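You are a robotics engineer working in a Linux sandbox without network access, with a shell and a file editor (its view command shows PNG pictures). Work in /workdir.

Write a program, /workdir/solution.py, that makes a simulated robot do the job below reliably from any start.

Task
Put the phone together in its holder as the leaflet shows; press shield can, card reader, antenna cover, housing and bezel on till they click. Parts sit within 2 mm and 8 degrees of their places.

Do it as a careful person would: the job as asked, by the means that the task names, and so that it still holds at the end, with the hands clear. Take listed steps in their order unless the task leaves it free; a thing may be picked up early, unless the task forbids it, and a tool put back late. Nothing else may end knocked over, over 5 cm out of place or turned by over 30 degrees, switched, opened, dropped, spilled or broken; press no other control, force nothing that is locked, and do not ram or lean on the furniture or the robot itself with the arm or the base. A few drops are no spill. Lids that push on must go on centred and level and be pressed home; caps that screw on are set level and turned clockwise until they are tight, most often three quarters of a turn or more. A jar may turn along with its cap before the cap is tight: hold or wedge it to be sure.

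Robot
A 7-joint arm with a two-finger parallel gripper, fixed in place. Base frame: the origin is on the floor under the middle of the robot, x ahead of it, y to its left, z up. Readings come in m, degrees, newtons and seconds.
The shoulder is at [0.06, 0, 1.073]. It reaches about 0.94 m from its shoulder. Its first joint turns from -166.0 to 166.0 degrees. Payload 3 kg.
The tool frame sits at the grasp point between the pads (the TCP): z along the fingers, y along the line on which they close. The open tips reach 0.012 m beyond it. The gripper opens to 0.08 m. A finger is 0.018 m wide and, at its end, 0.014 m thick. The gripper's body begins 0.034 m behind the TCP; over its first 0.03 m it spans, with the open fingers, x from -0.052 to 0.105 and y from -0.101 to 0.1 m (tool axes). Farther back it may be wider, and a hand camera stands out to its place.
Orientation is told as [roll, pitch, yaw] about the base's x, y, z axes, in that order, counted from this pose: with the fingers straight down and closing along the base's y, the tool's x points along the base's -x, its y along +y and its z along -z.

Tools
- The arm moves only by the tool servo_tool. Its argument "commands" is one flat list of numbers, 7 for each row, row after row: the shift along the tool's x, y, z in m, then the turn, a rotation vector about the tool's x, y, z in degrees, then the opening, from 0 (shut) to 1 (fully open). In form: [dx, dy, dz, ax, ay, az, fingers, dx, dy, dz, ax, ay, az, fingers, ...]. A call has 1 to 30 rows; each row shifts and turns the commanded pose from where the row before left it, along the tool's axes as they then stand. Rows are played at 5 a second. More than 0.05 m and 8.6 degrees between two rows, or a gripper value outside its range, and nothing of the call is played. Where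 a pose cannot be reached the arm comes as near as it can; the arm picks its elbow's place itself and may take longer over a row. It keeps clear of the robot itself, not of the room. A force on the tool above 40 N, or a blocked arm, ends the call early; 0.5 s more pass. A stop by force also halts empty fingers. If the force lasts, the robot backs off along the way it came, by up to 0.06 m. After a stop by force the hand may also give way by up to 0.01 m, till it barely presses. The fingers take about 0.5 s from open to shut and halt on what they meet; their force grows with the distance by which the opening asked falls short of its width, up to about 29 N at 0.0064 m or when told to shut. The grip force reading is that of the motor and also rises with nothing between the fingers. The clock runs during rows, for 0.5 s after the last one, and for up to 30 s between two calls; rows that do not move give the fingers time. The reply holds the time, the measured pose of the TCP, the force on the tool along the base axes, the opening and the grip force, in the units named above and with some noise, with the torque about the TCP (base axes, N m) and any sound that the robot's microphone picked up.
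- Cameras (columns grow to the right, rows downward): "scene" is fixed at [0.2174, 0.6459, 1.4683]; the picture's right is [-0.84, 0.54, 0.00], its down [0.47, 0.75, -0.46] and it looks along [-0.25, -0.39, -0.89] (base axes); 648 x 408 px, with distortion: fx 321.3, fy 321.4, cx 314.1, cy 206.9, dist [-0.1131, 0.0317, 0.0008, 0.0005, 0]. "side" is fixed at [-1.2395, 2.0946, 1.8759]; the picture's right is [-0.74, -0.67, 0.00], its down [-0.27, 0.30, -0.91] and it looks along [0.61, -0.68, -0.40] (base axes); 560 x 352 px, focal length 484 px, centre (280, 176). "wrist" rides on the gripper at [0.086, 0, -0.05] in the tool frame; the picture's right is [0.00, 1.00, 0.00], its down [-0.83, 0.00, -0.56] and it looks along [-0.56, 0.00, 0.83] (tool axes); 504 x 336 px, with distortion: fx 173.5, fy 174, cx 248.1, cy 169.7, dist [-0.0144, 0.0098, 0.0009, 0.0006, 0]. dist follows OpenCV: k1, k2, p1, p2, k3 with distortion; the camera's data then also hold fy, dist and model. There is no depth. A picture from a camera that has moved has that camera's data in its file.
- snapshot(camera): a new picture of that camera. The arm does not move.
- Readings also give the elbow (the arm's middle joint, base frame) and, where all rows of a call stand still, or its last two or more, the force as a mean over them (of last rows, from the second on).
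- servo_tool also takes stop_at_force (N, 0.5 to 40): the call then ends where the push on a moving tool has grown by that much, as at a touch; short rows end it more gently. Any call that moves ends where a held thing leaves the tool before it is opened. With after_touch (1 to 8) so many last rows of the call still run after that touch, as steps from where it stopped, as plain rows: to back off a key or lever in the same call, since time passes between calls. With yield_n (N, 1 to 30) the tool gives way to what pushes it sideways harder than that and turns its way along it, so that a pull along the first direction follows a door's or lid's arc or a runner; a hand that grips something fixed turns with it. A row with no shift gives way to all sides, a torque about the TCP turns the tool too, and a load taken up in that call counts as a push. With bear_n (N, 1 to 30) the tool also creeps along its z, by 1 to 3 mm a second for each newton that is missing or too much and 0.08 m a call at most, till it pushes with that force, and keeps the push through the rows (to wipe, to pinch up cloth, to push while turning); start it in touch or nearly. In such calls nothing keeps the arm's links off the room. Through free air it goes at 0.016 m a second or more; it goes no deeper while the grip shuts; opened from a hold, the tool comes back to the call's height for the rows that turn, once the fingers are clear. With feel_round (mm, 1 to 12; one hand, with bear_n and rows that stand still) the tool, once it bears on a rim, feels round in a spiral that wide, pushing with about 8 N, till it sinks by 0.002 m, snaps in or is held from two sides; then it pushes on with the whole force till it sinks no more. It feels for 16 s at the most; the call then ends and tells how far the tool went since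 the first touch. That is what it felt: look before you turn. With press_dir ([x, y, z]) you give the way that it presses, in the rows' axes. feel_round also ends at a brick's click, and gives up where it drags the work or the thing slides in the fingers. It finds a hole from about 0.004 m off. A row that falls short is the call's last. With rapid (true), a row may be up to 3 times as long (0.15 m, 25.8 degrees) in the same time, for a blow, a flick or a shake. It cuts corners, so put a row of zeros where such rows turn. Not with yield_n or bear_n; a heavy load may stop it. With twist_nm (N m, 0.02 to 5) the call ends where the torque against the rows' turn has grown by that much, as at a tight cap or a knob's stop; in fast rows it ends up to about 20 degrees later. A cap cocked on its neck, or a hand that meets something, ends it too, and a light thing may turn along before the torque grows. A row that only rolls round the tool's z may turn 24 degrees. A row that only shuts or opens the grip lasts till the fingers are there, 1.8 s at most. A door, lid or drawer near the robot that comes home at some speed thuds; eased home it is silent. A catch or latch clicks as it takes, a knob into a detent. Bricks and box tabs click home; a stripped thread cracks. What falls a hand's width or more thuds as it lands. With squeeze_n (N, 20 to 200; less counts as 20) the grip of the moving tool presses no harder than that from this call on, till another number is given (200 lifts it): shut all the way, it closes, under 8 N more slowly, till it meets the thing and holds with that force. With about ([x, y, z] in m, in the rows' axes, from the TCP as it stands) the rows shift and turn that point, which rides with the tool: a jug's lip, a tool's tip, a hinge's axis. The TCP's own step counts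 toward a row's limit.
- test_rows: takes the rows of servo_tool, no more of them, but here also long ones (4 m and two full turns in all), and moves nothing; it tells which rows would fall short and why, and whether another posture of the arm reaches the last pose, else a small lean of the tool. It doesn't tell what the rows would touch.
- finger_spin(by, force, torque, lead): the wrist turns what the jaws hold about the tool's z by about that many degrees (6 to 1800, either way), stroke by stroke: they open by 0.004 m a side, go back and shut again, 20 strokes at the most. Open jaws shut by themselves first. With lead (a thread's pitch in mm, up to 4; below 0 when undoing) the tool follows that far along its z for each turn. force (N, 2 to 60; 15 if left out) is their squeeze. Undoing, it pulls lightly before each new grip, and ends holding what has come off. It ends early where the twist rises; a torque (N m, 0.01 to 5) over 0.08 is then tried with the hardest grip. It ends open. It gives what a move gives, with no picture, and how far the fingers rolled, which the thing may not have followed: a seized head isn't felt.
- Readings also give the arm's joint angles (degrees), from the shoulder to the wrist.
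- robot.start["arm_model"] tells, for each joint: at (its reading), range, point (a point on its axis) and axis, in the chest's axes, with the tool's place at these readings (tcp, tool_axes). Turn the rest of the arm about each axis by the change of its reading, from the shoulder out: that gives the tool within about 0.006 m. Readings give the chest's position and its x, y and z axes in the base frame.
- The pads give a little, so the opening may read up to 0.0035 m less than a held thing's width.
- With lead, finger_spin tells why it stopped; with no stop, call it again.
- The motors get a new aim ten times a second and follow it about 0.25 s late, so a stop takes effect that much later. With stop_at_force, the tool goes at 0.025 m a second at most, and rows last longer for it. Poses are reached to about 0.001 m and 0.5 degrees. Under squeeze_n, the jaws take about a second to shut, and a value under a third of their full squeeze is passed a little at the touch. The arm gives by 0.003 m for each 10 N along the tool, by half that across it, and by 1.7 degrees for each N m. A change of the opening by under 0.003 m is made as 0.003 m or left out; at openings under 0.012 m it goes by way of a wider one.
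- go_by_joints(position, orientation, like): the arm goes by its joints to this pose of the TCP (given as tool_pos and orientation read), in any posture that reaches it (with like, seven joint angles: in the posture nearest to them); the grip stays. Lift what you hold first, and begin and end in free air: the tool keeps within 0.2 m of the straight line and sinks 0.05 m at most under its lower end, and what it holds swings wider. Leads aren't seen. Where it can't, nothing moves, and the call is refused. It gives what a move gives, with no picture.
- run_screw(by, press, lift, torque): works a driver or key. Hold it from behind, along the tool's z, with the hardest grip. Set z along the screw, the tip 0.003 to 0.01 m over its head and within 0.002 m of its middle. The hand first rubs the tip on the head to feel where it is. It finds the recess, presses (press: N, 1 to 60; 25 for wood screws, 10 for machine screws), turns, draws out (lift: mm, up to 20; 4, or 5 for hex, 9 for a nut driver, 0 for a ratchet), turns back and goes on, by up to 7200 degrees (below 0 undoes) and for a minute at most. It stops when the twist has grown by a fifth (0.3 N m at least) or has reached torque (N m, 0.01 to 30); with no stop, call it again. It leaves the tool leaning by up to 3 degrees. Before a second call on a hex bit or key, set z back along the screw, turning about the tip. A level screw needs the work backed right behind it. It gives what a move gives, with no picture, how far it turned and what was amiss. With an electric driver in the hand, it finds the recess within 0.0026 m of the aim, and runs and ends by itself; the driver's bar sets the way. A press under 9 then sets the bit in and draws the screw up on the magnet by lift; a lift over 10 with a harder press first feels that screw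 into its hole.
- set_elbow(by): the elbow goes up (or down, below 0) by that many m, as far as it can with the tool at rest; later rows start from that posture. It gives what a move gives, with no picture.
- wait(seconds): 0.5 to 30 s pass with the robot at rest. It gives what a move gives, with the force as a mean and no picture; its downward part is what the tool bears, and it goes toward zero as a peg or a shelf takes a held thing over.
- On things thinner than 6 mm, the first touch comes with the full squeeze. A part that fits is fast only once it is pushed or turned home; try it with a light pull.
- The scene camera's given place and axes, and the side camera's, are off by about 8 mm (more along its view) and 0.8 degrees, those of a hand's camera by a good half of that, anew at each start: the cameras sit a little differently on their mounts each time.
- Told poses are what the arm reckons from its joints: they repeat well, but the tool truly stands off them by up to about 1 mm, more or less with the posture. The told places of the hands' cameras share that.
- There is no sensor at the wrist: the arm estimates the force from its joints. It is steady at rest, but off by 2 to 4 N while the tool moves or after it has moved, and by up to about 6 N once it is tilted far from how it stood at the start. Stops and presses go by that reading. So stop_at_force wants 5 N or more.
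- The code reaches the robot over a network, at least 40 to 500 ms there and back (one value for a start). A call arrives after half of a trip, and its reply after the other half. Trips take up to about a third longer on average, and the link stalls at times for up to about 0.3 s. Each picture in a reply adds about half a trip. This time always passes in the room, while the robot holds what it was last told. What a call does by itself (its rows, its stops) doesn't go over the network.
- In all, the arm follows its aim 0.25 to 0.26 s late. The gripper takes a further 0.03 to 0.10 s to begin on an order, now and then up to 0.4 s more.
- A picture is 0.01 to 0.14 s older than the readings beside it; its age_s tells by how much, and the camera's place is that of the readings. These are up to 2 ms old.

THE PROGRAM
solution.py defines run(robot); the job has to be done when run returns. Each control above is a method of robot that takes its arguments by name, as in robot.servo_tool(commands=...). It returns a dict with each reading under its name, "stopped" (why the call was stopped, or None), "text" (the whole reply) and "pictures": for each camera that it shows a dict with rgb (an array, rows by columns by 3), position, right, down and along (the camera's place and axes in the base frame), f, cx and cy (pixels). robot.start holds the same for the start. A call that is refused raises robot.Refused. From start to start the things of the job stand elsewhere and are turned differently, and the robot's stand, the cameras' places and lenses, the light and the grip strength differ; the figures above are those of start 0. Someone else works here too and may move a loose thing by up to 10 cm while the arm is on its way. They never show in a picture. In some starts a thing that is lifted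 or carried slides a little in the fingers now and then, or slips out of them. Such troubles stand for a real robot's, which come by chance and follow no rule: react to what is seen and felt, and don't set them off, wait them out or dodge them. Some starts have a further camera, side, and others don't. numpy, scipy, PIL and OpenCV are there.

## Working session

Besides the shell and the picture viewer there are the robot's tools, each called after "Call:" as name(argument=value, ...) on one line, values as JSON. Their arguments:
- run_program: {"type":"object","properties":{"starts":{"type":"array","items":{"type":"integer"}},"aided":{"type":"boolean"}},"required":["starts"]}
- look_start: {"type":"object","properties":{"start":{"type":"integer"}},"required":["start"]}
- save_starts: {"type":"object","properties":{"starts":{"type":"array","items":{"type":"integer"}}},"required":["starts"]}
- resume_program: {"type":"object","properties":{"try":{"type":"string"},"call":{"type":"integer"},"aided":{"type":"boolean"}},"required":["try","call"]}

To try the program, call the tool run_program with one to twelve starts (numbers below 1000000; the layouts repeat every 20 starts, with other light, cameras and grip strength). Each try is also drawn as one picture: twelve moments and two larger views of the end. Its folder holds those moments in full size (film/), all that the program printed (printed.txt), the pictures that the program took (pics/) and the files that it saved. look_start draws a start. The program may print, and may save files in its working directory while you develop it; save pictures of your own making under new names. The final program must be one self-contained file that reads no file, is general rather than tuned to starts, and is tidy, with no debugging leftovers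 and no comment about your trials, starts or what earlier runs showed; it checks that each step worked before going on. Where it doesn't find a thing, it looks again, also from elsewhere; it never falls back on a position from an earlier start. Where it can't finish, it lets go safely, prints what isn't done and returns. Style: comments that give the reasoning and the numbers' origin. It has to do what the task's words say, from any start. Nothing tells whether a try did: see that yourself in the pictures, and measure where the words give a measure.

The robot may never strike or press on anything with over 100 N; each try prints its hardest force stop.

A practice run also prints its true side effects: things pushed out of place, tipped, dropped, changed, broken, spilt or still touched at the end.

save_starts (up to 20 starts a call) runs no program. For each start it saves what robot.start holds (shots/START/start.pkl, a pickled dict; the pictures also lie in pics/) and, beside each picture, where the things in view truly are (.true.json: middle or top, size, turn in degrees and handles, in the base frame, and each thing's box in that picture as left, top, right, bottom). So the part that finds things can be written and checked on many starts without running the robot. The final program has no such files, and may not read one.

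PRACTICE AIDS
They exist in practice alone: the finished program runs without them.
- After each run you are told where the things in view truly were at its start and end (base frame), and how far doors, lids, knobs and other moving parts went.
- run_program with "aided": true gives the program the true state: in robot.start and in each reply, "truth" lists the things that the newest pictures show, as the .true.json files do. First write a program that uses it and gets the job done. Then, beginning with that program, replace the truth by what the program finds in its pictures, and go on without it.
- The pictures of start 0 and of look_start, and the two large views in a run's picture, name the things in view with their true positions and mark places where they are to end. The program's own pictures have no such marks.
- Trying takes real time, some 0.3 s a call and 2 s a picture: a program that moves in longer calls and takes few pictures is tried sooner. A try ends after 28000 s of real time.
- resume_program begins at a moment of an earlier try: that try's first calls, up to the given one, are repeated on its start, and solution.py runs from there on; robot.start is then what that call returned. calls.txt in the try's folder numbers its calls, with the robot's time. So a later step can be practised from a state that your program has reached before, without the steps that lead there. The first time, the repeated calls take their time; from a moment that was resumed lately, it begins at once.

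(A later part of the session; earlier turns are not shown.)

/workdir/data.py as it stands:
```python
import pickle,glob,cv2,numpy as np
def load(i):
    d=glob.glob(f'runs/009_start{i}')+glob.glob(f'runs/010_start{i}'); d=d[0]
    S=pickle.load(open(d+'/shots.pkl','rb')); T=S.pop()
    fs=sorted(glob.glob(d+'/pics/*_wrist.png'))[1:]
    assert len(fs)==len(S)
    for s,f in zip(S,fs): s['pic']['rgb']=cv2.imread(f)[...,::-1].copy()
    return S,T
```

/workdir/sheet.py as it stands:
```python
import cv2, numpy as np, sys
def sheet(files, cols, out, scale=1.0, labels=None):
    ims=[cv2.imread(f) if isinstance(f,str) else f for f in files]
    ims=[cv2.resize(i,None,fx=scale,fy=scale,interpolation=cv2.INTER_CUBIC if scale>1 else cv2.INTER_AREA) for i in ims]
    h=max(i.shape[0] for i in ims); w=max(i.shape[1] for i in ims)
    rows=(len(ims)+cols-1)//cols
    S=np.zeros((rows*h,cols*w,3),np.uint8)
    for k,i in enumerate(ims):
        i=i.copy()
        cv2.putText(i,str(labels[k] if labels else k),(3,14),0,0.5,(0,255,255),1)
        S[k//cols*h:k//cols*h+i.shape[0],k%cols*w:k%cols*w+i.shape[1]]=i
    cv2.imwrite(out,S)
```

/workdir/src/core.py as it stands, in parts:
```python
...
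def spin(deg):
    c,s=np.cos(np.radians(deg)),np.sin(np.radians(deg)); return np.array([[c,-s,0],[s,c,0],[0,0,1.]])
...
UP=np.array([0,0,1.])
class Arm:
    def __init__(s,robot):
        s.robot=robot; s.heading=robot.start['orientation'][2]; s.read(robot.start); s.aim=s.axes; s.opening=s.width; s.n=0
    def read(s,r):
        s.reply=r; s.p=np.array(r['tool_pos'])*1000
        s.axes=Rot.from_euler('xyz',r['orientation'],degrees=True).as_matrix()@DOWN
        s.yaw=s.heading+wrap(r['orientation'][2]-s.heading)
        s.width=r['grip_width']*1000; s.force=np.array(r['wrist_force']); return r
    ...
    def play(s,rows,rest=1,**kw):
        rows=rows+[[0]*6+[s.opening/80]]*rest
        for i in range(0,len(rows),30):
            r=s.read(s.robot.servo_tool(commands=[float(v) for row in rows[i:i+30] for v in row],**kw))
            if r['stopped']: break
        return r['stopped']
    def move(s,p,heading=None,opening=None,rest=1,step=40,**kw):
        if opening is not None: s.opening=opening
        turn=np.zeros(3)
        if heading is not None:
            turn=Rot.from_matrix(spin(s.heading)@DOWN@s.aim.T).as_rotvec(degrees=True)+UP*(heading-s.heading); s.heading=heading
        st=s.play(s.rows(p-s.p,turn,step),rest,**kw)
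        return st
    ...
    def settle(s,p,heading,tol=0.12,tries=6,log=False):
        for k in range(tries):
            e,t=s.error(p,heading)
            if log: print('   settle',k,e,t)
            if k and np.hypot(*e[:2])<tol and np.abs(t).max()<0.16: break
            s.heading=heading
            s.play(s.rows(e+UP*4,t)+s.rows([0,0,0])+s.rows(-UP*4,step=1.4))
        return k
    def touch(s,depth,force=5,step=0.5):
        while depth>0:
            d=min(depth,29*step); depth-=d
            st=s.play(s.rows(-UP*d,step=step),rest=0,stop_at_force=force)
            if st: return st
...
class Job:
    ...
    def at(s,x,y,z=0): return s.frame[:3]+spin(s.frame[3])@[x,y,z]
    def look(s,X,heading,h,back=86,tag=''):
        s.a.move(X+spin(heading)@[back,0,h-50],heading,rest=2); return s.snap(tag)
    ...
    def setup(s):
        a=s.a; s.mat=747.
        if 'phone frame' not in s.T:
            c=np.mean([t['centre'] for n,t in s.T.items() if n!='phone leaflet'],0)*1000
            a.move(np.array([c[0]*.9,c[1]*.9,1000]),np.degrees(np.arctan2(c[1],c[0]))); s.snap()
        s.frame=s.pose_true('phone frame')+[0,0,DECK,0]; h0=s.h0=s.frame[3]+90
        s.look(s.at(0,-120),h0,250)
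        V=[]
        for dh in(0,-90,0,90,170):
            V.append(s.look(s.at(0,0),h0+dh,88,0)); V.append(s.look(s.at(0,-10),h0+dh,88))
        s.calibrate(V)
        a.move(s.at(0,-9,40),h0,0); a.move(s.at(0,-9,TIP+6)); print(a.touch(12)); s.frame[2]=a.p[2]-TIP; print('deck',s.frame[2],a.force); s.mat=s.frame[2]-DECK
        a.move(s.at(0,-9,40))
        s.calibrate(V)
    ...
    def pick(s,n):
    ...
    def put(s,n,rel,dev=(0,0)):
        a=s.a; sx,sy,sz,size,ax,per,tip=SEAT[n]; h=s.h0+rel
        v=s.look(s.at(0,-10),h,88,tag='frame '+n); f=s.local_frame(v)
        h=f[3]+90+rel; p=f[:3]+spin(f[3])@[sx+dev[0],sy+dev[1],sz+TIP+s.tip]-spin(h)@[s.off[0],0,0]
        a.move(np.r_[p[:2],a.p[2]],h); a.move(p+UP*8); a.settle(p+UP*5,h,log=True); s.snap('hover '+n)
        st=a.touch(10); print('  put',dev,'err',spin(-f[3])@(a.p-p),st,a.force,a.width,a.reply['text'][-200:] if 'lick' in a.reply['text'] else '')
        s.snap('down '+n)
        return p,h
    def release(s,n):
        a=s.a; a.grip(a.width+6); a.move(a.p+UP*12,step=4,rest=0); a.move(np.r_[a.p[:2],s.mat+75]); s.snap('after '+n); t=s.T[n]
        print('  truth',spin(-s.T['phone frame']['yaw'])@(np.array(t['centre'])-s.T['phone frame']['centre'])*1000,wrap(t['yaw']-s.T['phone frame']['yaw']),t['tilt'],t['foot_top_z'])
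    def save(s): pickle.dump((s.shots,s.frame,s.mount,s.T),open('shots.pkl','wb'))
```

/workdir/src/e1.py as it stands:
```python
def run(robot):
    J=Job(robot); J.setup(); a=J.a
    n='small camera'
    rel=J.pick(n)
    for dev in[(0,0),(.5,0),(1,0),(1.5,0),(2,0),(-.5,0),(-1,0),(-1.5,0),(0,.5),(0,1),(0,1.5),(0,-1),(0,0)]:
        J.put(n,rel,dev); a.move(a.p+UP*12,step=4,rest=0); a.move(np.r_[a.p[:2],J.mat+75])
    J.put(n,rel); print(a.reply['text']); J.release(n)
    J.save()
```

```bash
cd /workdir && python3 -c "
from data import *
for i in range(20):
    S,T=load(i); st=pickle.load(open(f'shots/{i}/start.pkl','rb'))
    m=st['arm_model']
    d=sorted([(round(float(np.hypot(t['centre'][0]-.06,t['centre'][1])),3),n) for n,t in T.items() if n not in('phone leaflet','work tray')])
    print(i,d[-3:],d[0],st['chest position'])
print(st['arm_model'])
print(st['text'])
"; cat runs/011_start11/calls.txt | wc -l; ls runs/011_start11
```

```text
0 [(0.654, 'charging port'), (0.661, 'pouch battery'), (0.696, 'small camera')] (0.436, 'earpiece') [-0.0001, 0.0, 1.0731]
1 [(0.683, 'charging port'), (0.71, 'back housing'), (0.715, 'pouch battery')] (0.458, 'shield can') [-0.0, 0.0, 1.0729]
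2 [(0.605, 'shield can'), (0.627, 'small camera'), (0.656, 'main board')] (0.368, 'earpiece') [-0.0001, 0.0001, 1.073]
3 [(0.59, 'main camera'), (0.6, 'earpiece'), (0.613, 'haptic motor')] (0.372, 'loudspeaker') [-0.0001, -0.0002, 1.0731]
4 [(0.752, 'camera bezel'), (0.757, 'loudspeaker'), (0.765, 'small camera')] (0.54, 'main camera') [0.0001, -0.0001, 1.0732]
5 [(0.76, 'back housing'), (0.768, 'card reader'), (0.773, 'pouch battery')] (0.579, 'camera bezel') [-0.0001, -0.0, 1.073]
6 [(0.796, 'pouch battery'), (0.852, 'main camera'), (0.866, 'small camera')] (0.552, 'card reader') [0.0001, -0.0001, 1.073]
7 [(0.784, 'pouch battery'), (0.794, 'loudspeaker'), (0.805, 'charging port')] (0.593, 'small camera') [0.0001, -0.0, 1.0732]
8 [(0.692, 'back housing'), (0.723, 'pouch battery'), (0.755, 'haptic motor')] (0.527, 'loudspeaker') [0.0001, 0.0002, 1.073]
9 [(0.764, 'card reader'), (0.768, 'earpiece'), (0.798, 'pouch battery')] (0.485, 'camera bezel') [-0.0, -0.0, 1.0729]
10 [(0.604, 'main camera'), (0.608, 'haptic motor'), (0.641, 'charging port')] (0.444, 'camera bezel') [0.0001, 0.0, 1.073]
11 [(0.785, 'haptic motor'), (0.801, 'card reader'), (0.804, 'small camera')] (0.582, 'shield can') [-0.0, 0.0003, 1.0728]
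12 [(0.639, 'back housing'), (0.642, 'camera bezel'), (0.677, 'card reader')] (0.389, 'earpiece') [-0.0002, -0.0002, 1.073]
13 [(0.756, 'pouch battery'), (0.771, 'loudspeaker'), (0.801, 'small camera')] (0.594, 'shield can') [0.0, 0.0001, 1.073]
14 [(0.721, 'small camera'), (0.728, 'pouch battery'), (0.735, 'charging port')] (0.48, 'haptic motor') [0.0, -0.0002, 1.073]
15 [(0.639, 'back housing'), (0.64, 'pouch battery'), (0.66, 'card reader')] (0.378, 'earpiece') [0.0002, 0.0001, 1.0732]
16 [(0.627, 'pouch battery'), (0.68, 'card reader'), (0.695, 'main camera')] (0.438, 'camera bezel') [-0.0001, 0.0002, 1.073]
17 [(0.644, 'shield can'), (0.667, 'charging port'), (0.677, 'camera bezel')] (0.438, 'small camera') [0.0, -0.0, 1.073]
18 [(0.728, 'pouch battery'), (0.742, 'earpiece'), (0.784, 'small camera')] (0.506, 'card reader') [-0.0, -0.0001, 1.073]
19 [(0.603, 'shield can'), (0.609, 'pouch battery'), (0.669, 'main camera')] (0.381, 'earpiece') [-0.0003, -0.0001, 1.0731]
{'at': [40.21, -11.82, 0.06, 134.39, 0.0, 57.43, 40.26], 'range': [[-164.0, 164.0], [-99.0, 99.0], [-164.0, 164.0], [6.0, 174.0], [-164.0, 164.0], [-33.0, 179.0], [-209.0, 119.0]], 'point': [[0.06, 0.0, 0.0], [0.06, 0.0, 0.0], [0.0106, -0.0418, 0.3093], [0.0722, 0.0104, 0.3262], [0.353, 0.2483, 0.189], [0.353, 0.2483, 0.189], [0.4202, 0.3051, 0.082]], 'axis': [[0.0, 0.0, 1.0], [-0.6456, 0.7637, 0.0], [-0.1564, -0.1323, 0.9788], [-0.6464, 0.763, -0.0002], [0.6431, 0.5447, -0.5383], [-0.6464, 0.763, -0.0002], [0.0003, -0.0001, -1.0]], 'slides': [False, False, False, False, False, False, False], 'tcp': [0.4202, 0.3051, -0.018], 'tool_axes': [[-1.0, -0.0002, -0.0003], [-0.0003, 1.0, -0.0001], [0.0003, -0.0001, -1.0]]}
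clock: 0.0
tool_pos: [0.4203, 0.305, 1.055]
orientation: [0.0, 0.0, 0.0]
wrist_force: [0.0, 0.0, 0.0]
moment: [0.0, 0.0, 0.0]
grip_width: 0.0801
finger_force: 0.2
joint angles: [40.2, -11.8, 0.1, 134.4, 0.0, 57.4, 40.3]
elbow: [0.072, 0.0101, 1.3991]
chest position: [-0.0003, -0.0001, 1.0731]
chest axes: [[1.0, 0.0, 0.0], [0.0, 1.0, 0.0], [0.0, 0.0, 1.0]]
265
calls.txt
film
film.png
pics
printed.txt
shots.pkl
solution.py
```

```bash
cd /workdir && python3 -c "
from data import *
seen=set()
for i in range(20):
    S,T=load(i); f=T['phone frame']; a=np.radians(f['yaw']); R=np.array([[np.cos(a),-np.sin(a)],[np.sin(a),np.cos(a)]])
    c=np.array(f['centre'][:2])-[.06,0]
    print(i,[round(float(np.linalg.norm(c+R@q)),3) for q in([0,0],[-.0165,.0525],[.0156,.0525])], round(np.degrees(np.arctan2(c[1],c[0]))-f['yaw']-90), sum(bool(s['rep']['stopped']) for s in S))
    if i==6:
        for s in S:
            if s['rep']['stopped'] or 'short' in s['rep']['text']: print('    ',s['tag'],s['rep']['stopped'],s['rep']['joint angles']); t=s['rep']['text']
print(t)
"
```

```text
0 [0.57, 0.625, 0.616] 18 0
1 [0.607, 0.661, 0.648] 27 0
2 [0.508, 0.563, 0.553] 21 0
3 [0.482, 0.536, 0.531] 10 0
4 [0.647, 0.701, 0.698] 6 0
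5 [0.68, 0.735, 0.725] 19 0
6 [0.698, 0.753, 0.741] 23 0
     survey None [71.5, 78.2, 11.0, 26.4, -10.9, 75.9, -58.5]
     close small camera None [83.0, 77.1, -6.0, 32.1, 6.3, 70.6, 11.0]
     close main camera None [82.4, 80.4, -5.5, 25.9, 5.7, 73.4, 7.7]
     close pouch battery None [82.1, 80.5, -5.1, 25.8, 5.3, 73.5, 3.6]
7 [0.714, 0.769, 0.762] 14 0
8 [0.647, 0.701, 0.698] 6 0
9 [0.652, 0.707, 0.694] 25 0
10 [0.508, 0.563, 0.556] 14 0
11 [0.697, 0.751, 0.748] 6 0
12 [0.541, 0.596, 0.583] 24 0
13 [0.693, 0.745, 0.746] -2 0
14 [0.633, 0.688, 0.677] 21 0
15 [0.541, 0.596, 0.583] 24 0
16 [0.547, 0.602, 0.598] 8 0
17 [0.556, 0.611, 0.604] 13 0
18 [0.633, 0.688, 0.677] 21 0
19 [0.508, 0.563, 0.556] 14 0
clock: 71.0
tool_pos: [0.1898, 0.7959, 0.8096]
orientation: [0.1, -0.3, 76.2]
wrist_force: [2.6, -0.3, -0.9]
moment: [0.23, 0.32, 0.21]
grip_width: 0.0799
finger_force: 0.1
joint angles: [82.1, 80.5, -5.1, 25.8, 5.3, 73.5, 3.6]
elbow: [0.112, 0.321, 1.0441]
out of reach, approached as far as the arm can: row 1 (row 1: the arm is stretched; short by 0.003 m and 4.0 degrees)
joints allow a turn about the tool's z of: [110.0, -220.0]
chest position: [0.0001, -0.0001, 1.073]
chest axes: [[1.0, 0.0, 0.0], [0.0, 1.0, 0.0], [0.0, 0.0, 1.0]]
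```

```bash
cd /workdir/src && python3 - <<'E'
s=open('core.py').read()
s=s.replace("""            if r['stopped']: break
""","""            if 'out of reach' in r['text']: print('SHORT',r['text']); s.aim=s.axes; s.heading=s.yaw; return 'short'
            if r['stopped']: break
""")
s=s.replace("v=s.look(s.at(0,-10),h,88,tag='frame '+n)","v=s.look(s.at(0,-10),h,88,66,tag='frame '+n)").replace("V.append(s.look(s.at(0,-10),h0+dh,88))","V.append(s.look(s.at(0,-10),h0+dh,88,66))")
s=s.replace("a.settle(p+UP*5,h,log=True)","k=a.settle(p+UP*5,h)").replace("print('  put',dev,'err',spin(-f[3])@(a.p-p),st,","print('  put',dev,k,'err',spin(-f[3])@(a.p-p),bool(st),")
open('core.py','w').write(s)
E
cat core.py e1.py > ../solution.py
```

```text
(no output)
```

Call:
run_program(starts=[10], aided=true)

```text
start 10: the program ran to its end; ended at 378 s after 259 calls; force stops 0; side effects: none; picture: runs/012_start10/film.png
truly, at the start (base frame, m): main camera middle [0.47, 0.443, 0.751], turned 161.0 degrees; small camera middle [0.429, 0.414, 0.751], turned -145.0 degrees; earpiece middle [0.45, 0.349, 0.75], turned -142.0 degrees; loudspeaker middle [0.464, 0.298, 0.75], turned 63.0 degrees; charging port middle [0.327, 0.583, 0.749], turned 142.0 degrees; haptic motor middle [0.434, 0.479, 0.75], turned 179.0 degrees; main board middle [0.24, 0.496, 0.75], turned -45.0 degrees; pouch battery middle [0.293, 0.549, 0.751], turned -45.0 degrees; shield can middle [0.404, 0.371, 0.749], turned -9.0 degrees; card reader middle [0.493, 0.409, 0.749], turned -118.0 degrees; antenna cover middle [0.197, 0.436, 0.749], turned -78.0 degrees; back housing middle [0.191, 0.566, 0.754], turned -45.0 degrees; camera bezel middle [0.387, 0.301, 0.75], turned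 56.0 degrees
truly, at the end (base frame, m): main camera middle [0.47, 0.443, 0.751], turned 161.0 degrees; small camera middle [0.357, 0.473, 0.78], turned -11.0 degrees; loudspeaker middle [0.464, 0.298, 0.75], turned 63.0 degrees; charging port middle [0.327, 0.583, 0.749], turned 142.0 degrees; haptic motor middle [0.434, 0.48, 0.75], turned 179.0 degrees; main board middle [0.24, 0.496, 0.75], turned -45.0 degrees; pouch battery middle [0.293, 0.549, 0.751], turned -45.0 degrees; shield can middle [0.404, 0.371, 0.749], turned -9.0 degrees; card reader middle [0.493, 0.41, 0.749], turned -118.0 degrees; antenna cover middle [0.197, 0.436, 0.749], turned -78.0 degrees; back housing middle [0.191, 0.566, 0.754], turned -45.0 degrees; camera bezel middle [0.387, 0.301, 0.75], turned 56.0 degrees; phone frame middle [0.322, 0.435, 0.774], turned -45.0 degrees; work tray middle [0.322, 0.435, 0.756], turned -45.0 degrees; phone leaflet middle [0.5, 0.642, 0.873], turned -53.0 degrees
7  0.02 -0.19  0.01 -0.13 -0.18  0.13 -0.04]
  put (1, 0) 5 err [0.05 0.57 5.5 ] True [1.4 0.4 1.7] 6.7 
  local frame 4 [-0.25  0.16  0.  ] 0.01 [ 0.12  0.09  0.01 -0.21 -0.03 -0.14 -0.05  0.18  0.02]
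  put (1.5, 0) 5 err [0.32 0.98 5.6 ] True [0.6 0.1 1.9] 6.7 
  local frame 4 [-0.48  0.07  0.  ] 0.0 [ 0.03  0.25  0.1   0.05 -0.32 -0.14  0.15  0.08  0.01]
  put (2, 0) 5 err [-0.31  1.01  5.5 ] True [ 0.3 -1.6  3.2] 6.7 
  local frame 4 [-0.19  0.1   0.  ] -0.01 [ 0.07  0.25  0.05 -0.12 -0.07 -0.15 -0.02  0.11 -0.02]
  put (-0.5, 0) 4 err [0.05 0.55 5.5 ] True [-1.2 -0.4  2.8] 6.7 
  local frame 4 [-0.34  0.26  0.  ] 0.0 [ 0.07  0.05  0.09 -0.05 -0.05 -0.11 -0.06  0.12  0.01]
  put (-1, 0) 5 err [-0.56 -0.18  5.7 ] True [1.7 0.2 2.3] 6.7 
  local frame 4 [-0.3   0.39  0.  ] 0.0 [ 0.13 -0.11 -0.02 -0.3   0.08 -0.04 -0.18  0.17  0.01]
  put (-1.5, 0) 5 err [0.11 0.33 5.5 ] True [0.6 0.4 2.1] 6.7 
  local frame 4 [-0.32  0.29  0.  ] -0.0 [ 0.2   0.07 -0.03 -0.35  0.05 -0.13 -0.16  0.17 -0.01]
  put (0, 0.5) 5 err [0.05 0.64 5.6 ] True [ 0.8 -0.5  2.4] 6.7 
  local frame 4 [-0.13  0.22  0.  ] 0.01 [ 0.13  0.04 -0.06 -0.23  0.07 -0.09 -0.12  0.13  0.02]
  put (0, 1) 5 err [-0.36  0.99  5.6 ] True [-0.5 -0.2  2.6] 6.7 
  local frame 4 [-0.36  0.22  0.  ] -0.0 [ 0.05  0.33  0.16 -0.06 -0.12 -0.22 -0.02  0.13 -0.01]
  put (0, 1.5) 5 err [-0.13  0.35  5.5 ] True [-1.6  0.1  1. ] 6.7 
  local frame 4 [-0.12  0.31  0.  ] -0.01 [ 0.06  0.17  0.14 -0.24 -0.14 -0.13 -0.    0.2  -0.03]
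  put (0, -1) 5 err [0.12 0.28 5.5 ] True [0.  0.8 2.2] 6.8 
  local frame 4 [-0.32  0.3   0.  ] -0.01 [ 0.02  0.12  0.09 -0.11 -0.07 -0.08 -0.01  0.1  -0.02]
  put (0, 0) 5 err [0.39 0.21 5.7 ] True [ 0.6 -0.7  0.1] 6.8 
  local frame 4 [-0.3  0.2  0. ] -0.01 [ 0.15  0.08  0.01 -0.27 -0.06 -0.09 -0.04  0.16 -0.03]
  put (0, 0) 5 err [-0.2  0.3  5.8] True [0.5 0.3 1.2] 6.8 
clock: 373.8
tool_pos: [0.356, 0.4717, 0.7936]
orientation: [-0.2, -0.4, 134.9]
wrist_force: [0.5, 0.3, 1.2]
moment: [-0.18, -0.19, 0.05]
grip_width: 0.0068
finger_force: 22.6
joint angles: [24.2, 34.5, 31.3, 123.2, -34.4, 30.7, -53.7]
elbow: [0.259, 0.136, 1.2939]
joints allow a turn about the tool's z of: [230.0, -170.0]
chest position: [0.0001, 0.0, 1.073]
chest axes: [[1.0, 0.0, 0.0], [0.0, 1.0, 0.0], [0.0, 0.0, 1.0]]
stopped in row 5: the force on the tool changed by as much as was asked; the commanded pose now lies on the row's line, as far along as the tool got
  truth [-2.12 51.62  6.  ] 34.0 27 [0.774, 0.786]
```

```bash
cd /workdir && head -24 runs/012_start10/printed.txt | cut -c1-250
```

```text
cal 37 [ -0.48   5.04  -1.81  -0.09  -0.19   0.27 319.77 432.97 -44.93] 0.29 1.47
stopped in row 17: the force on the tool changed by as much as was asked; the commanded pose now lies on the row's line, as far along as the tool got
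deck 772.8000000000001 [1.1 1.3 0.6]
cal 37 [ -0.48   4.14  -0.48  -0.09  -0.19   0.27 319.77 432.97 -44.93] 0.29 1.48
small camera fit [-2.72 -1.65  0.    0.  ] 2.32 heading -10.0 90
   settle 0 [ 0.58 -0.05 -6.7 ] [ 0.14 -0.02  0.1 ]
   settle 1 [-0.32  0.45 -0.5 ] [0.08 0.06 0.1 ]
   settle 2 [ 0.48  0.05 -0.1 ] [-0.36 -0.01  0.1 ]
   settle 3 [-0.12 -0.55 -0.3 ] [ 0.08  0.06 -0.4 ]
   settle 4 [-0.12  0.45  0.1 ] [0.08 0.06 0.1 ]
   settle 5 [0.08 0.05 0.1 ] [0.08 0.06 0.1 ]
  mat 0.5 stopped in row 12: the force on the tool changed by as much as was asked; the commanded pose now lies on the row's line, as far along as the tool got [-0.3 -0.5  2.3] (array([  0.38,  -0.15, -12.6 ]), array([ 0.14, -0.02,  0.1 ]))
   settle 0 [ 0.38 -0.15  2.7 ] [ 0.14 -0.02  0.1 ]
   settle 1 [-0.42 -0.25  0.6 ] [-0.3  -0.09  0.1 ]
   settle 2 [ 0.28  0.55 -0.8 ] [ 0.14 -0.02  0.1 ]
   settle 3 [ 0.08 -0.35  0.2 ] [ 0.14 -0.02 -0.  ]
   settle 4 [ 0.18 -0.35  0.  ] [ 0.14 -0.02 -0.  ]
   settle 5 [-0.52  0.25 -0.2 ] [-0.3  -0.09  0.1 ]
  grip 10.1 17.9 tip 2.9 off [-0.01  0.19  0.  ] [1.  0.7 0.1]
  lifted 10.1 {'name': 'small camera', 'centre': [0.428, 0.414, 0.811], 'size': [0.011, 0.011, 0.008], 'yaw': -145.0, 'tilt': 0, 'foot_top_z': [0.807, 0.815]}
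  local frame 4 [-0.02 -0.11  0.  ] -0.02 [ 0.11 -0.    0.08 -0.22 -0.01 -0.04 -0.13  0.12 -0.06]
  put (0, 0) 4 err [-0.13  0.4   5.6 ] True [1.2 0.  1.5] 6.7 
  local frame 4 [0.   0.08 0.  ] -0.03 [ 0.12  0.11  0.08 -0.29 -0.04 -0.07 -0.1   0.12 -0.08]
  put (0.5, 0) 5 err [0.04 0.35 5.7 ] True [1.7 1.3 1.7] 6.7 
```

```bash
cd /workdir && cat > show.py <<'E'
import sys,glob,pickle,cv2,numpy as np
from sheet import sheet
def show(run,pat,cols=3,scale=1.3,crop=None,mx=12,skip=0):
    d=glob.glob(f'runs/{run}')[0]; S=pickle.load(open(d+'/shots.pkl','rb'))[0]
    fs=sorted(glob.glob(d+'/pics/*_wrist.png'),key=lambda f:int(f.split('/')[-1].split('_')[0]))[1:]
    import re
    sel=[(f,s['tag']) for f,s in zip(fs,S) if re.search(pat,s['tag'])][skip:skip+mx]
    ims=[cv2.imread(f) for f,t in sel]
    if crop: ims=[i[crop[1]:crop[3],crop[0]:crop[2]] for i in ims]
    sheet(ims,cols,'v/a.png',scale,[f.split('/')[-1][:4]+t for f,t in sel])
if __name__=='__main__': eval('show(%s)'%sys.argv[1])
E
python3 show.py "'012*','close|held|lifted|frame|hover|down',3,1.25,None,6,1"
```

```text
(no output)
```

View /workdir/v/a.png

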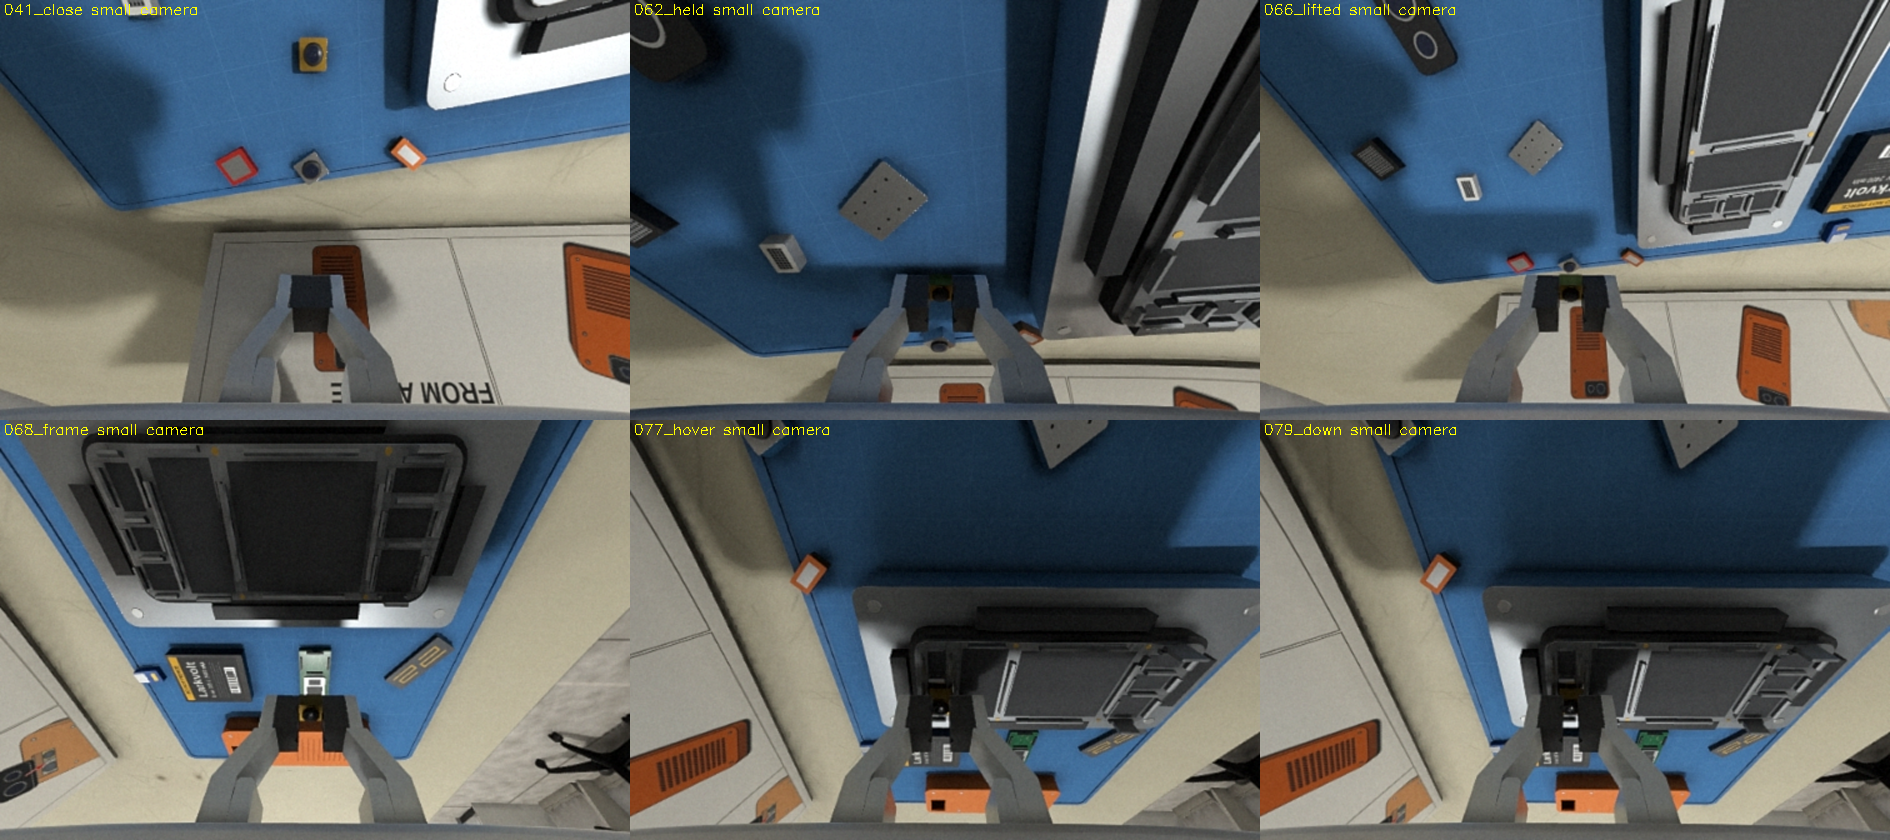

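```bash
cd /workdir && python3 show.py "'012*','held|lifted|frame|hover|down|after',4,6,(210,195,290,275),8,0"; python3 -c "
import pickle
S=pickle.load(open('runs/012_start10/shots.pkl','rb'))[0]
for s in S[11:21]: print(s['tag'],s['p'],s['width'])"; sed -n 60,80p runs/012_start10/calls.txt
```

```text
 [260.4 390.4 812.4] 80.0
close small camera [499.6 463.3 806.8] 0.0
close small camera [499.3 463.2 808. ] 0.0
held small camera [426.4 412.2 760.9] 10.1
lifted small camera [426.3 412.  820.5] 10.1
frame small camera [265.7 473.  811.4] 10.1
hover small camera [356.  470.9 793.1] 10.1
down small camera [356.1 471.3 793.4] 6.7
frame small camera [265.8 473.1 811.4] 6.7
hover small camera [356.7 470.6 793.4] 6.7
60 97.5 s servo_tool
61 97.8 s snapshot
62 100.0 s servo_tool
63 100.2 s snapshot
64 101.6 s servo_tool
65 102.8 s servo_tool
66 104.5 s servo_tool
67 104.8 s snapshot
68 106.5 s servo_tool
69 107.7 s servo_tool
70 109.6 s servo_tool
71 111.5 s servo_tool
72 113.5 s servo_tool
73 115.4 s servo_tool
74 117.3 s servo_tool
75 119.3 s servo_tool
76 119.6 s snapshot
77 121.5 s servo_tool
78 121.8 s snapshot
79 123.2 s servo_tool
80 124.4 s servo_tool
```

View /workdir/v/a.png

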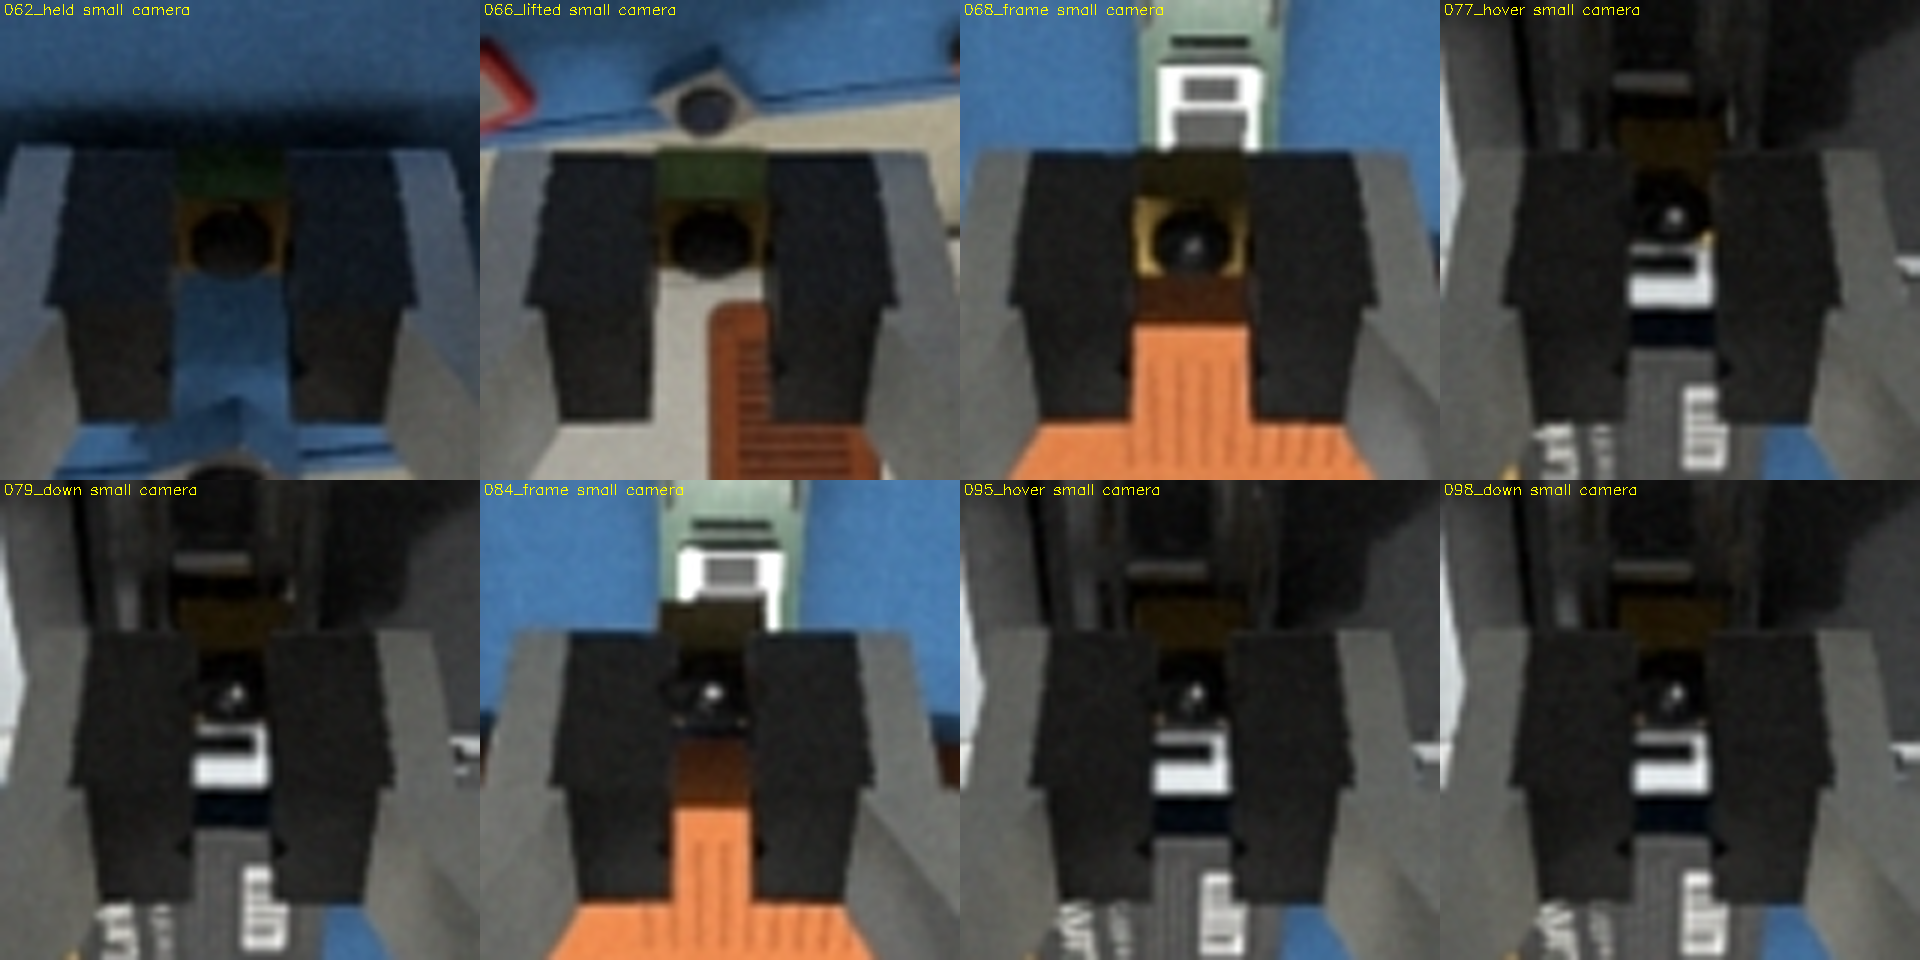

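```bash
cd /workdir/src && cat > e1.py <<'E'
def run(robot):
    J=Job(robot); J.setup(); a=J.a
    a.settle0=a.settle; a.settle=lambda p,h,log=False:a.settle0(p,h,tries=1)
    for n in('small camera','loudspeaker'):
        rel=J.pick(n); w=a.width
        p,h=J.put(n,rel); R=spin(J.frame[3])
        for dev in[(.5,0),(1,0),(1.5,0),(2,0),(2.5,0),(-.5,0),(-1,0),(-1.5,0),(-2,0),(0,1),(0,1.5),(0,2),(0,-1),(0,-1.5),(0,-2),(0,0)]:
            a.move(a.p+UP*5,step=2.5); q=p+R@[*dev,0]; a.move(q+UP*4.5,step=2.5); e0=R.T@(a.p-p); a.touch(10)
            print(n,dev,e0[:2],R.T@(a.p-p),a.force,a.width)
        J.release(n)
    J.save()
E
cat core.py e1.py > ../solution.py
```

```text
(no output)
```

Call:
run_program(starts=[12], aided=true)

```text
start 12: the program crashed; ended at 0 s after 1 calls; force stops 0; side effects: none; picture: runs/013_start12/film.png
truly, at the start (base frame, m): main camera middle [0.352, 0.363, 0.751], turned -135.0 degrees; small camera middle [0.345, 0.491, 0.751], turned -105.0 degrees; earpiece middle [0.257, 0.335, 0.75], turned -104.0 degrees; loudspeaker middle [0.211, 0.4, 0.75], turned 0.0 degrees; charging port middle [0.383, 0.496, 0.749], turned -127.0 degrees; haptic motor middle [0.376, 0.344, 0.75], turned 43.0 degrees; main board middle [0.046, 0.555, 0.75], turned 87.0 degrees; pouch battery middle [0.202, 0.607, 0.751], turned 34.0 degrees; shield can middle [0.31, 0.4, 0.749], turned 134.0 degrees; card reader middle [0.276, 0.642, 0.749], turned 26.0 degrees; antenna cover middle [0.175, 0.531, 0.749], turned 0.0 degrees; back housing middle [0.12, 0.636, 0.754], turned -45.0 degrees; camera bezel middle [0.354, 0.571, 0.75], turned 90.0 degrees; phone frame middle [0.251, 0.506, 0.774], turned -45.0 degrees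; work tray middle [0.251, 0.506, 0.756], turned -45.0 degrees; phone leaflet middle [0.443, 0.758, 0.873], turned -34.0 degrees
truly, at the end (base frame, m): main camera middle [0.352, 0.363, 0.751], turned -135.0 degrees; small camera middle [0.345, 0.491, 0.751], turned -105.0 degrees; earpiece middle [0.257, 0.335, 0.75], turned -104.0 degrees; loudspeaker middle [0.211, 0.4, 0.75], turned 0.0 degrees; charging port middle [0.383, 0.496, 0.749], turned -127.0 degrees; haptic motor middle [0.376, 0.344, 0.75], turned 43.0 degrees; main board middle [0.046, 0.555, 0.75], turned 87.0 degrees; pouch battery middle [0.202, 0.607, 0.751], turned 34.0 degrees; shield can middle [0.31, 0.4, 0.749], turned 134.0 degrees; card reader middle [0.276, 0.642, 0.749], turned 26.0 degrees; antenna cover middle [0.175, 0.531, 0.749], turned 0.0 degrees; back housing middle [0.12, 0.636, 0.754], turned -45.0 degrees; camera bezel middle [0.354, 0.571, 0.75], turned 90.0 degrees; phone frame middle [0.251, 0.506, 0.774], turned -45.0 degrees; work tray middle [0.251, 0.506, 0.756], turned -45.0 degrees; phone leaflet middle [0.443, 0.758, 0.873], turned -34.0 degrees
Traceback (most recent call last):
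  File "solution.py", line 214, in run
    J=Job(robot); J.setup(); a=J.a
                  ~~~~~~~^^
  File "solution.py", line 164, in setup
    s.look(s.at(0,-120),h0,250)
    ~~~~~~^^^^^^^^^^^^^^^^^^^^^
  File "solution.py", line 148, in look
    s.a.move(X+spin(heading)@[back,0,h-50],heading,rest=2); return s.snap(tag)
    ~~~~~~~~^^^^^^^^^^^^^^^^^^^^^^^^^^^^^^^^^^^^^^^^^^^^^^
  File "solution.py", line 41, in move
    st=s.play(s.rows(p-s.p,turn,step),rest,**kw)
  File "solution.py", line 32, in play
    r=s.read(s.robot.servo_tool(commands=[float(v) for row in rows[i:i+30] for v in row],**kw))
             ~~~~~~~~~~~~~~~~~~^^^^^^^^^^^^^^^^^^^^^^^^^^^^^^^^^^^^^^^^^^^^^^^^^^^^^^^^^^^^^^^
Refused: 1.0012500000000002 is not a number from 0 to 1
```

```bash
cd /workdir && head -32 runs/013_start12/printed.txt | cut -c1-200
```

```text
Traceback (most recent call last):
  File "solution.py", line 214, in run
    J=Job(robot); J.setup(); a=J.a
                  ~~~~~~~^^
  File "solution.py", line 164, in setup
    s.look(s.at(0,-120),h0,250)
    ~~~~~~^^^^^^^^^^^^^^^^^^^^^
  File "solution.py", line 148, in look
    s.a.move(X+spin(heading)@[back,0,h-50],heading,rest=2); return s.snap(tag)
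    ~~~~~~~~^^^^^^^^^^^^^^^^^^^^^^^^^^^^^^^^^^^^^^^^^^^^^^
  File "solution.py", line 41, in move
    st=s.play(s.rows(p-s.p,turn,step),rest,**kw)
  File "solution.py", line 32, in play
    r=s.read(s.robot.servo_tool(commands=[float(v) for row in rows[i:i+30] for v in row],**kw))
             ~~~~~~~~~~~~~~~~~~^^^^^^^^^^^^^^^^^^^^^^^^^^^^^^^^^^^^^^^^^^^^^^^^^^^^^^^^^^^^^^^
Refused: 1.0012500000000002 is not a number from 0 to 1
```

```bash
cd /workdir/src && sed -i 's/s.opening=s.width; s.n=0/s.opening=80/' core.py && cat core.py e1.py > ../solution.py
```

```text
(no output)
```

Call:
run_program(starts=[15], aided=true)

```text
start 15: the program ran to its end; ended at 251 s after 178 calls; force stops 0; side effects: none; picture: runs/014_start15/film.png
truly, at the start (base frame, m): main camera middle [0.049, 0.566, 0.751], turned -34.0 degrees; small camera middle [0.429, 0.489, 0.751], turned 48.0 degrees; earpiece middle [0.292, 0.299, 0.75], turned 118.0 degrees; loudspeaker middle [0.378, 0.508, 0.75], turned 108.0 degrees; charging port middle [0.366, 0.442, 0.749], turned -51.0 degrees; haptic motor middle [0.339, 0.559, 0.75], turned 148.0 degrees; main board middle [0.1, 0.497, 0.75], turned -51.0 degrees; pouch battery middle [0.222, 0.619, 0.751], turned -45.0 degrees; shield can middle [0.318, 0.403, 0.749], turned 47.0 degrees; card reader middle [0.303, 0.614, 0.749], turned 153.0 degrees; antenna cover middle [0.158, 0.54, 0.749], turned -168.0 degrees; back housing middle [0.12, 0.636, 0.754], turned -45.0 degrees; camera bezel middle [0.223, 0.37, 0.75], turned -53.0 degrees
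truly, at the end (base frame, m): main camera middle [0.049, 0.566, 0.751], turned -34.0 degrees; small camera middle [0.288, 0.542, 0.779], turned 135.0 degrees; loudspeaker middle [0.208, 0.482, 0.778], turned 133.0 degrees; haptic motor middle [0.339, 0.559, 0.75], turned 148.0 degrees; main board middle [0.1, 0.497, 0.75], turned -51.0 degrees; pouch battery middle [0.222, 0.619, 0.751], turned -45.0 degrees; card reader middle [0.303, 0.614, 0.749], turned 153.0 degrees; antenna cover middle [0.158, 0.54, 0.749], turned -168.0 degrees; back housing middle [0.12, 0.636, 0.754], turned -45.0 degrees; camera bezel middle [0.223, 0.37, 0.75], turned -53.0 degrees; phone frame middle [0.251, 0.505, 0.774], turned -45.0 degrees; work tray middle [0.251, 0.506, 0.756], turned -45.0 degrees; phone leaflet middle [0.483, 0.71, 0.873], turned -53.0 degrees
19  1.61  2.9 ] [-0.4 -0.9  0. ] 10.1
small camera (0, 1.5) [0.15 0.97] [-0.06  1.04  3.  ] [-0.5 -2.1  0. ] 10.1
small camera (0, 2) [0.08 1.47] [0.22 1.61 2.9 ] [ 0.1 -0.5  0.1] 10.1
small camera (0, -1) [-0.48  0.34] [0.01 0.27 3.  ] [ 0.2 -1.8 -0.3] 10.1
small camera (0, -1.5) [ 0.15 -1.71] [ 0.29 -1.71  2.9 ] [ 0.9 -1.4 -1.3] 10.1
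small camera (0, -2) [-0.06 -1.08] [ 0.15 -1.15  3.  ] [ 0.4 -2.2  0.9] 10.1
small camera (0, 0) [ 0.01 -0.44] [ 0.08 -0.23  3.1 ] [-0.3 -1.5 -0.7] 10.1
  truth [-0.   52.33  5.  ] -175.0 15 [0.774, 0.784]
loudspeaker fit [ 1.2   1.57  0.   -0.38] 1.41 heading 63.0 90
  mat 0.5 stopped in row 11: the force on the tool changed by as much as was asked; the commanded pose now lies on the row's line, as far along as the tool got [ 0.3 -0.9 -0.8] (array([ -0.4 ,  -0.23, -12.6 ]), array([-0.29, -0.09,  0.02]))
  grip 17.1 21.2 tip 2.5 off [-0.18 -0.15  0.  ] [ 0.8 -2.3 -0.8]
  lifted 17.1 {'name': 'loudspeaker', 'centre': [0.379, 0.508, 0.81], 'size': [0.02, 0.018, 0.006], 'yaw': 108.0, 'tilt': 5, 'foot_top_z': [0.807, 0.814]}
  local frame 4 [0.22 0.38 0.  ] 0.03 [-0.02 -0.04 -0.03  0.    0.11 -0.05 -0.08  0.04  0.09]
  put (0, 0) 0 err [-0.29  0.06  2.7 ] True [ 0.3 -0.7 -1.8] 17.1 
loudspeaker (0.5, 0) [ 0.92 -0.29] [ 0.35 -0.29  2.2 ] [ 0.3 -0.2 -0.2] 17.1
loudspeaker (1, 0) [0.92 0.56] [0.77 0.27 2.5 ] [ 0.2 -2.4 -0.2] 17.1
loudspeaker (1.5, 0) [ 1.69 -0.93] [ 1.34 -0.86  2.  ] [ 0.3 -0.5  0.7] 17.1
loudspeaker (2, 0) [ 2.05 -0.01] [ 1.91 -0.15  2.  ] [-0.3 -1.   0. ] 17.1
loudspeaker (2.5, 0) [ 1.98 -0.22] [ 1.91 -0.01  2.2 ] [ 0.5 -1.6 -0.3] 17.1
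loudspeaker (-0.5, 0) [-0.29  0.06] [-0.36 -0.01  2.2 ] [ 0.  -1.5 -1.1] 17.1
loudspeaker (-1, 0) [-1.13  0.34] [-1.21 -0.01  2.3 ] [ 0.  -2.1 -1. ] 17.1
loudspeaker (-1.5, 0) [-1.21  0.13] [-1.28  0.06  2.4 ] [ 0.2 -1.4  0.1] 17.1
loudspeaker (-2, 0) [-1.91 -0.15] [-1.63 -0.01  2.3 ] [ 1.1 -2.9 -0.3] 17.1
loudspeaker (0, 1) [-1.13  0.49] [-1.42  0.49  2.2 ] [-0.6 -1.  -1.1] 17.1
loudspeaker (0, 1.5) [-0.36  1.55] [-0.14  1.33  2.1 ] [ 0.7 -2.4  0. ] 17.1
loudspeaker (0, 2) [-0.64  1.83] [-0.71  2.18  2.  ] [ 0.9 -2.  -0.4] 17.1
loudspeaker (0, -1) [ 0.28 -1.07] [-0.22 -1.14  1.6 ] [-0.3 -0.6  0.4] 17.1
loudspeaker (0, -1.5) [-0.   -1.07] [-0.29 -1.64  0.2 ] [ 0.9 -1.6 -0.6] 17.1
loudspeaker (0, -2) [-0.14 -1.64] [-0.36 -2.13  0.2 ] [ 0.2 -1.3  0. ] 17.1
loudspeaker (0, 0) [ 0.07 -0.15] [-0.29 -0.08  2.1 ] [ 1.4 -1.6  0.8] 17.1
  truth [-14.14 -46.67   4.  ] 178.0 9 [0.774, 0.782]
```

```bash
cd /workdir && head -22 runs/014_start15/printed.txt | cut -c1-200
```

```text
cal 31 [ -1.32  -1.59   4.86   0.21  -0.27   0.07 251.85 506.73 -45.  ] 0.21 0.48
stopped in row 15: the force on the tool changed by as much as was asked; the commanded pose now lies on the row's line, as far along as the tool got
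deck 774.0 [ 0.3 -1.5  0.7]
cal 31 [ -1.32  -1.82   5.19   0.21  -0.28   0.07 251.85 506.73 -45.  ] 0.2 0.48
small camera fit [1.14 0.79 0.   1.34] 2.12 heading 3.0 90
  mat 0.7 stopped in row 13: the force on the tool changed by as much as was asked; the commanded pose now lies on the row's line, as far along as the tool got [ 0.2 -0.9 -0.2] (array([ -0.46,  -0.31,
  grip 10.1 17.6 tip 2.1 off [-0.26 -0.02  0.  ] [-0.1 -2.1 -1.4]
  lifted 10.1 {'name': 'small camera', 'centre': [0.429, 0.488, 0.811], 'size': [0.011, 0.011, 0.008], 'yaw': 49.0, 'tilt': 2, 'foot_top_z': [0.807, 0.815]}
  local frame 4 [0.08 0.14 0.  ] -0.01 [ 0.15 -0.02 -0.05  0.02  0.06 -0.02 -0.13 -0.03 -0.04]
  put (0, 0) 0 err [-0.2   0.19  3.  ] True [ 0.  -2.  -0.6] 10.1 
small camera (0.5, 0) [0.44 0.27] [0.51 0.19 3.2 ] [ 0.8 -1.9  0.1] 10.1
small camera (1, 0) [0.79 0.05] [0.86 0.27 3.2 ] [-0.8 -1.4 -1. ] 10.1
small camera (1.5, 0) [ 1.92 -0.37] [ 1.99 -0.02  3.  ] [ 0.6 -1.3 -0.2] 10.1
small camera (2, 0) [1.36 0.34] [1.5  0.34 2.9 ] [-0.1 -2.1  0.1] 10.1
small camera (2.5, 0) [2.7  0.41] [2.77 0.48 3.  ] [ 0.7 -0.5 -0.6] 10.1
small camera (-0.5, 0) [0.29 0.41] [0.08 0.48 3.1 ] [ 0.  -1.2 -0.3] 10.1
small camera (-1, 0) [-0.77  0.19] [-0.62  0.34  3.  ] [ 0.7 -1.3 -0.4] 10.1
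small camera (-1.5, 0) [-0.91  0.19] [-1.05  0.48  2.9 ] [ 0.  -1.8 -0.5] 10.1
small camera (-2, 0) [-2.75  0.48] [-2.67  0.55  3.  ] [ 0.1 -1.7 -1.4] 10.1
small camera (0, 1) [-1.47  1.04] [-1.19  1.61  2.9 ] [-0.4 -0.9  0. ] 10.1
small camera (0, 1.5) [0.15 0.97] [-0.06  1.04  3.  ] [-0.5 -2.1  0. ] 10.1
small camera (0, 2) [0.08 1.47] [0.22 1.61 2.9 ] [ 0.1 -0.5  0.1] 10.1
```

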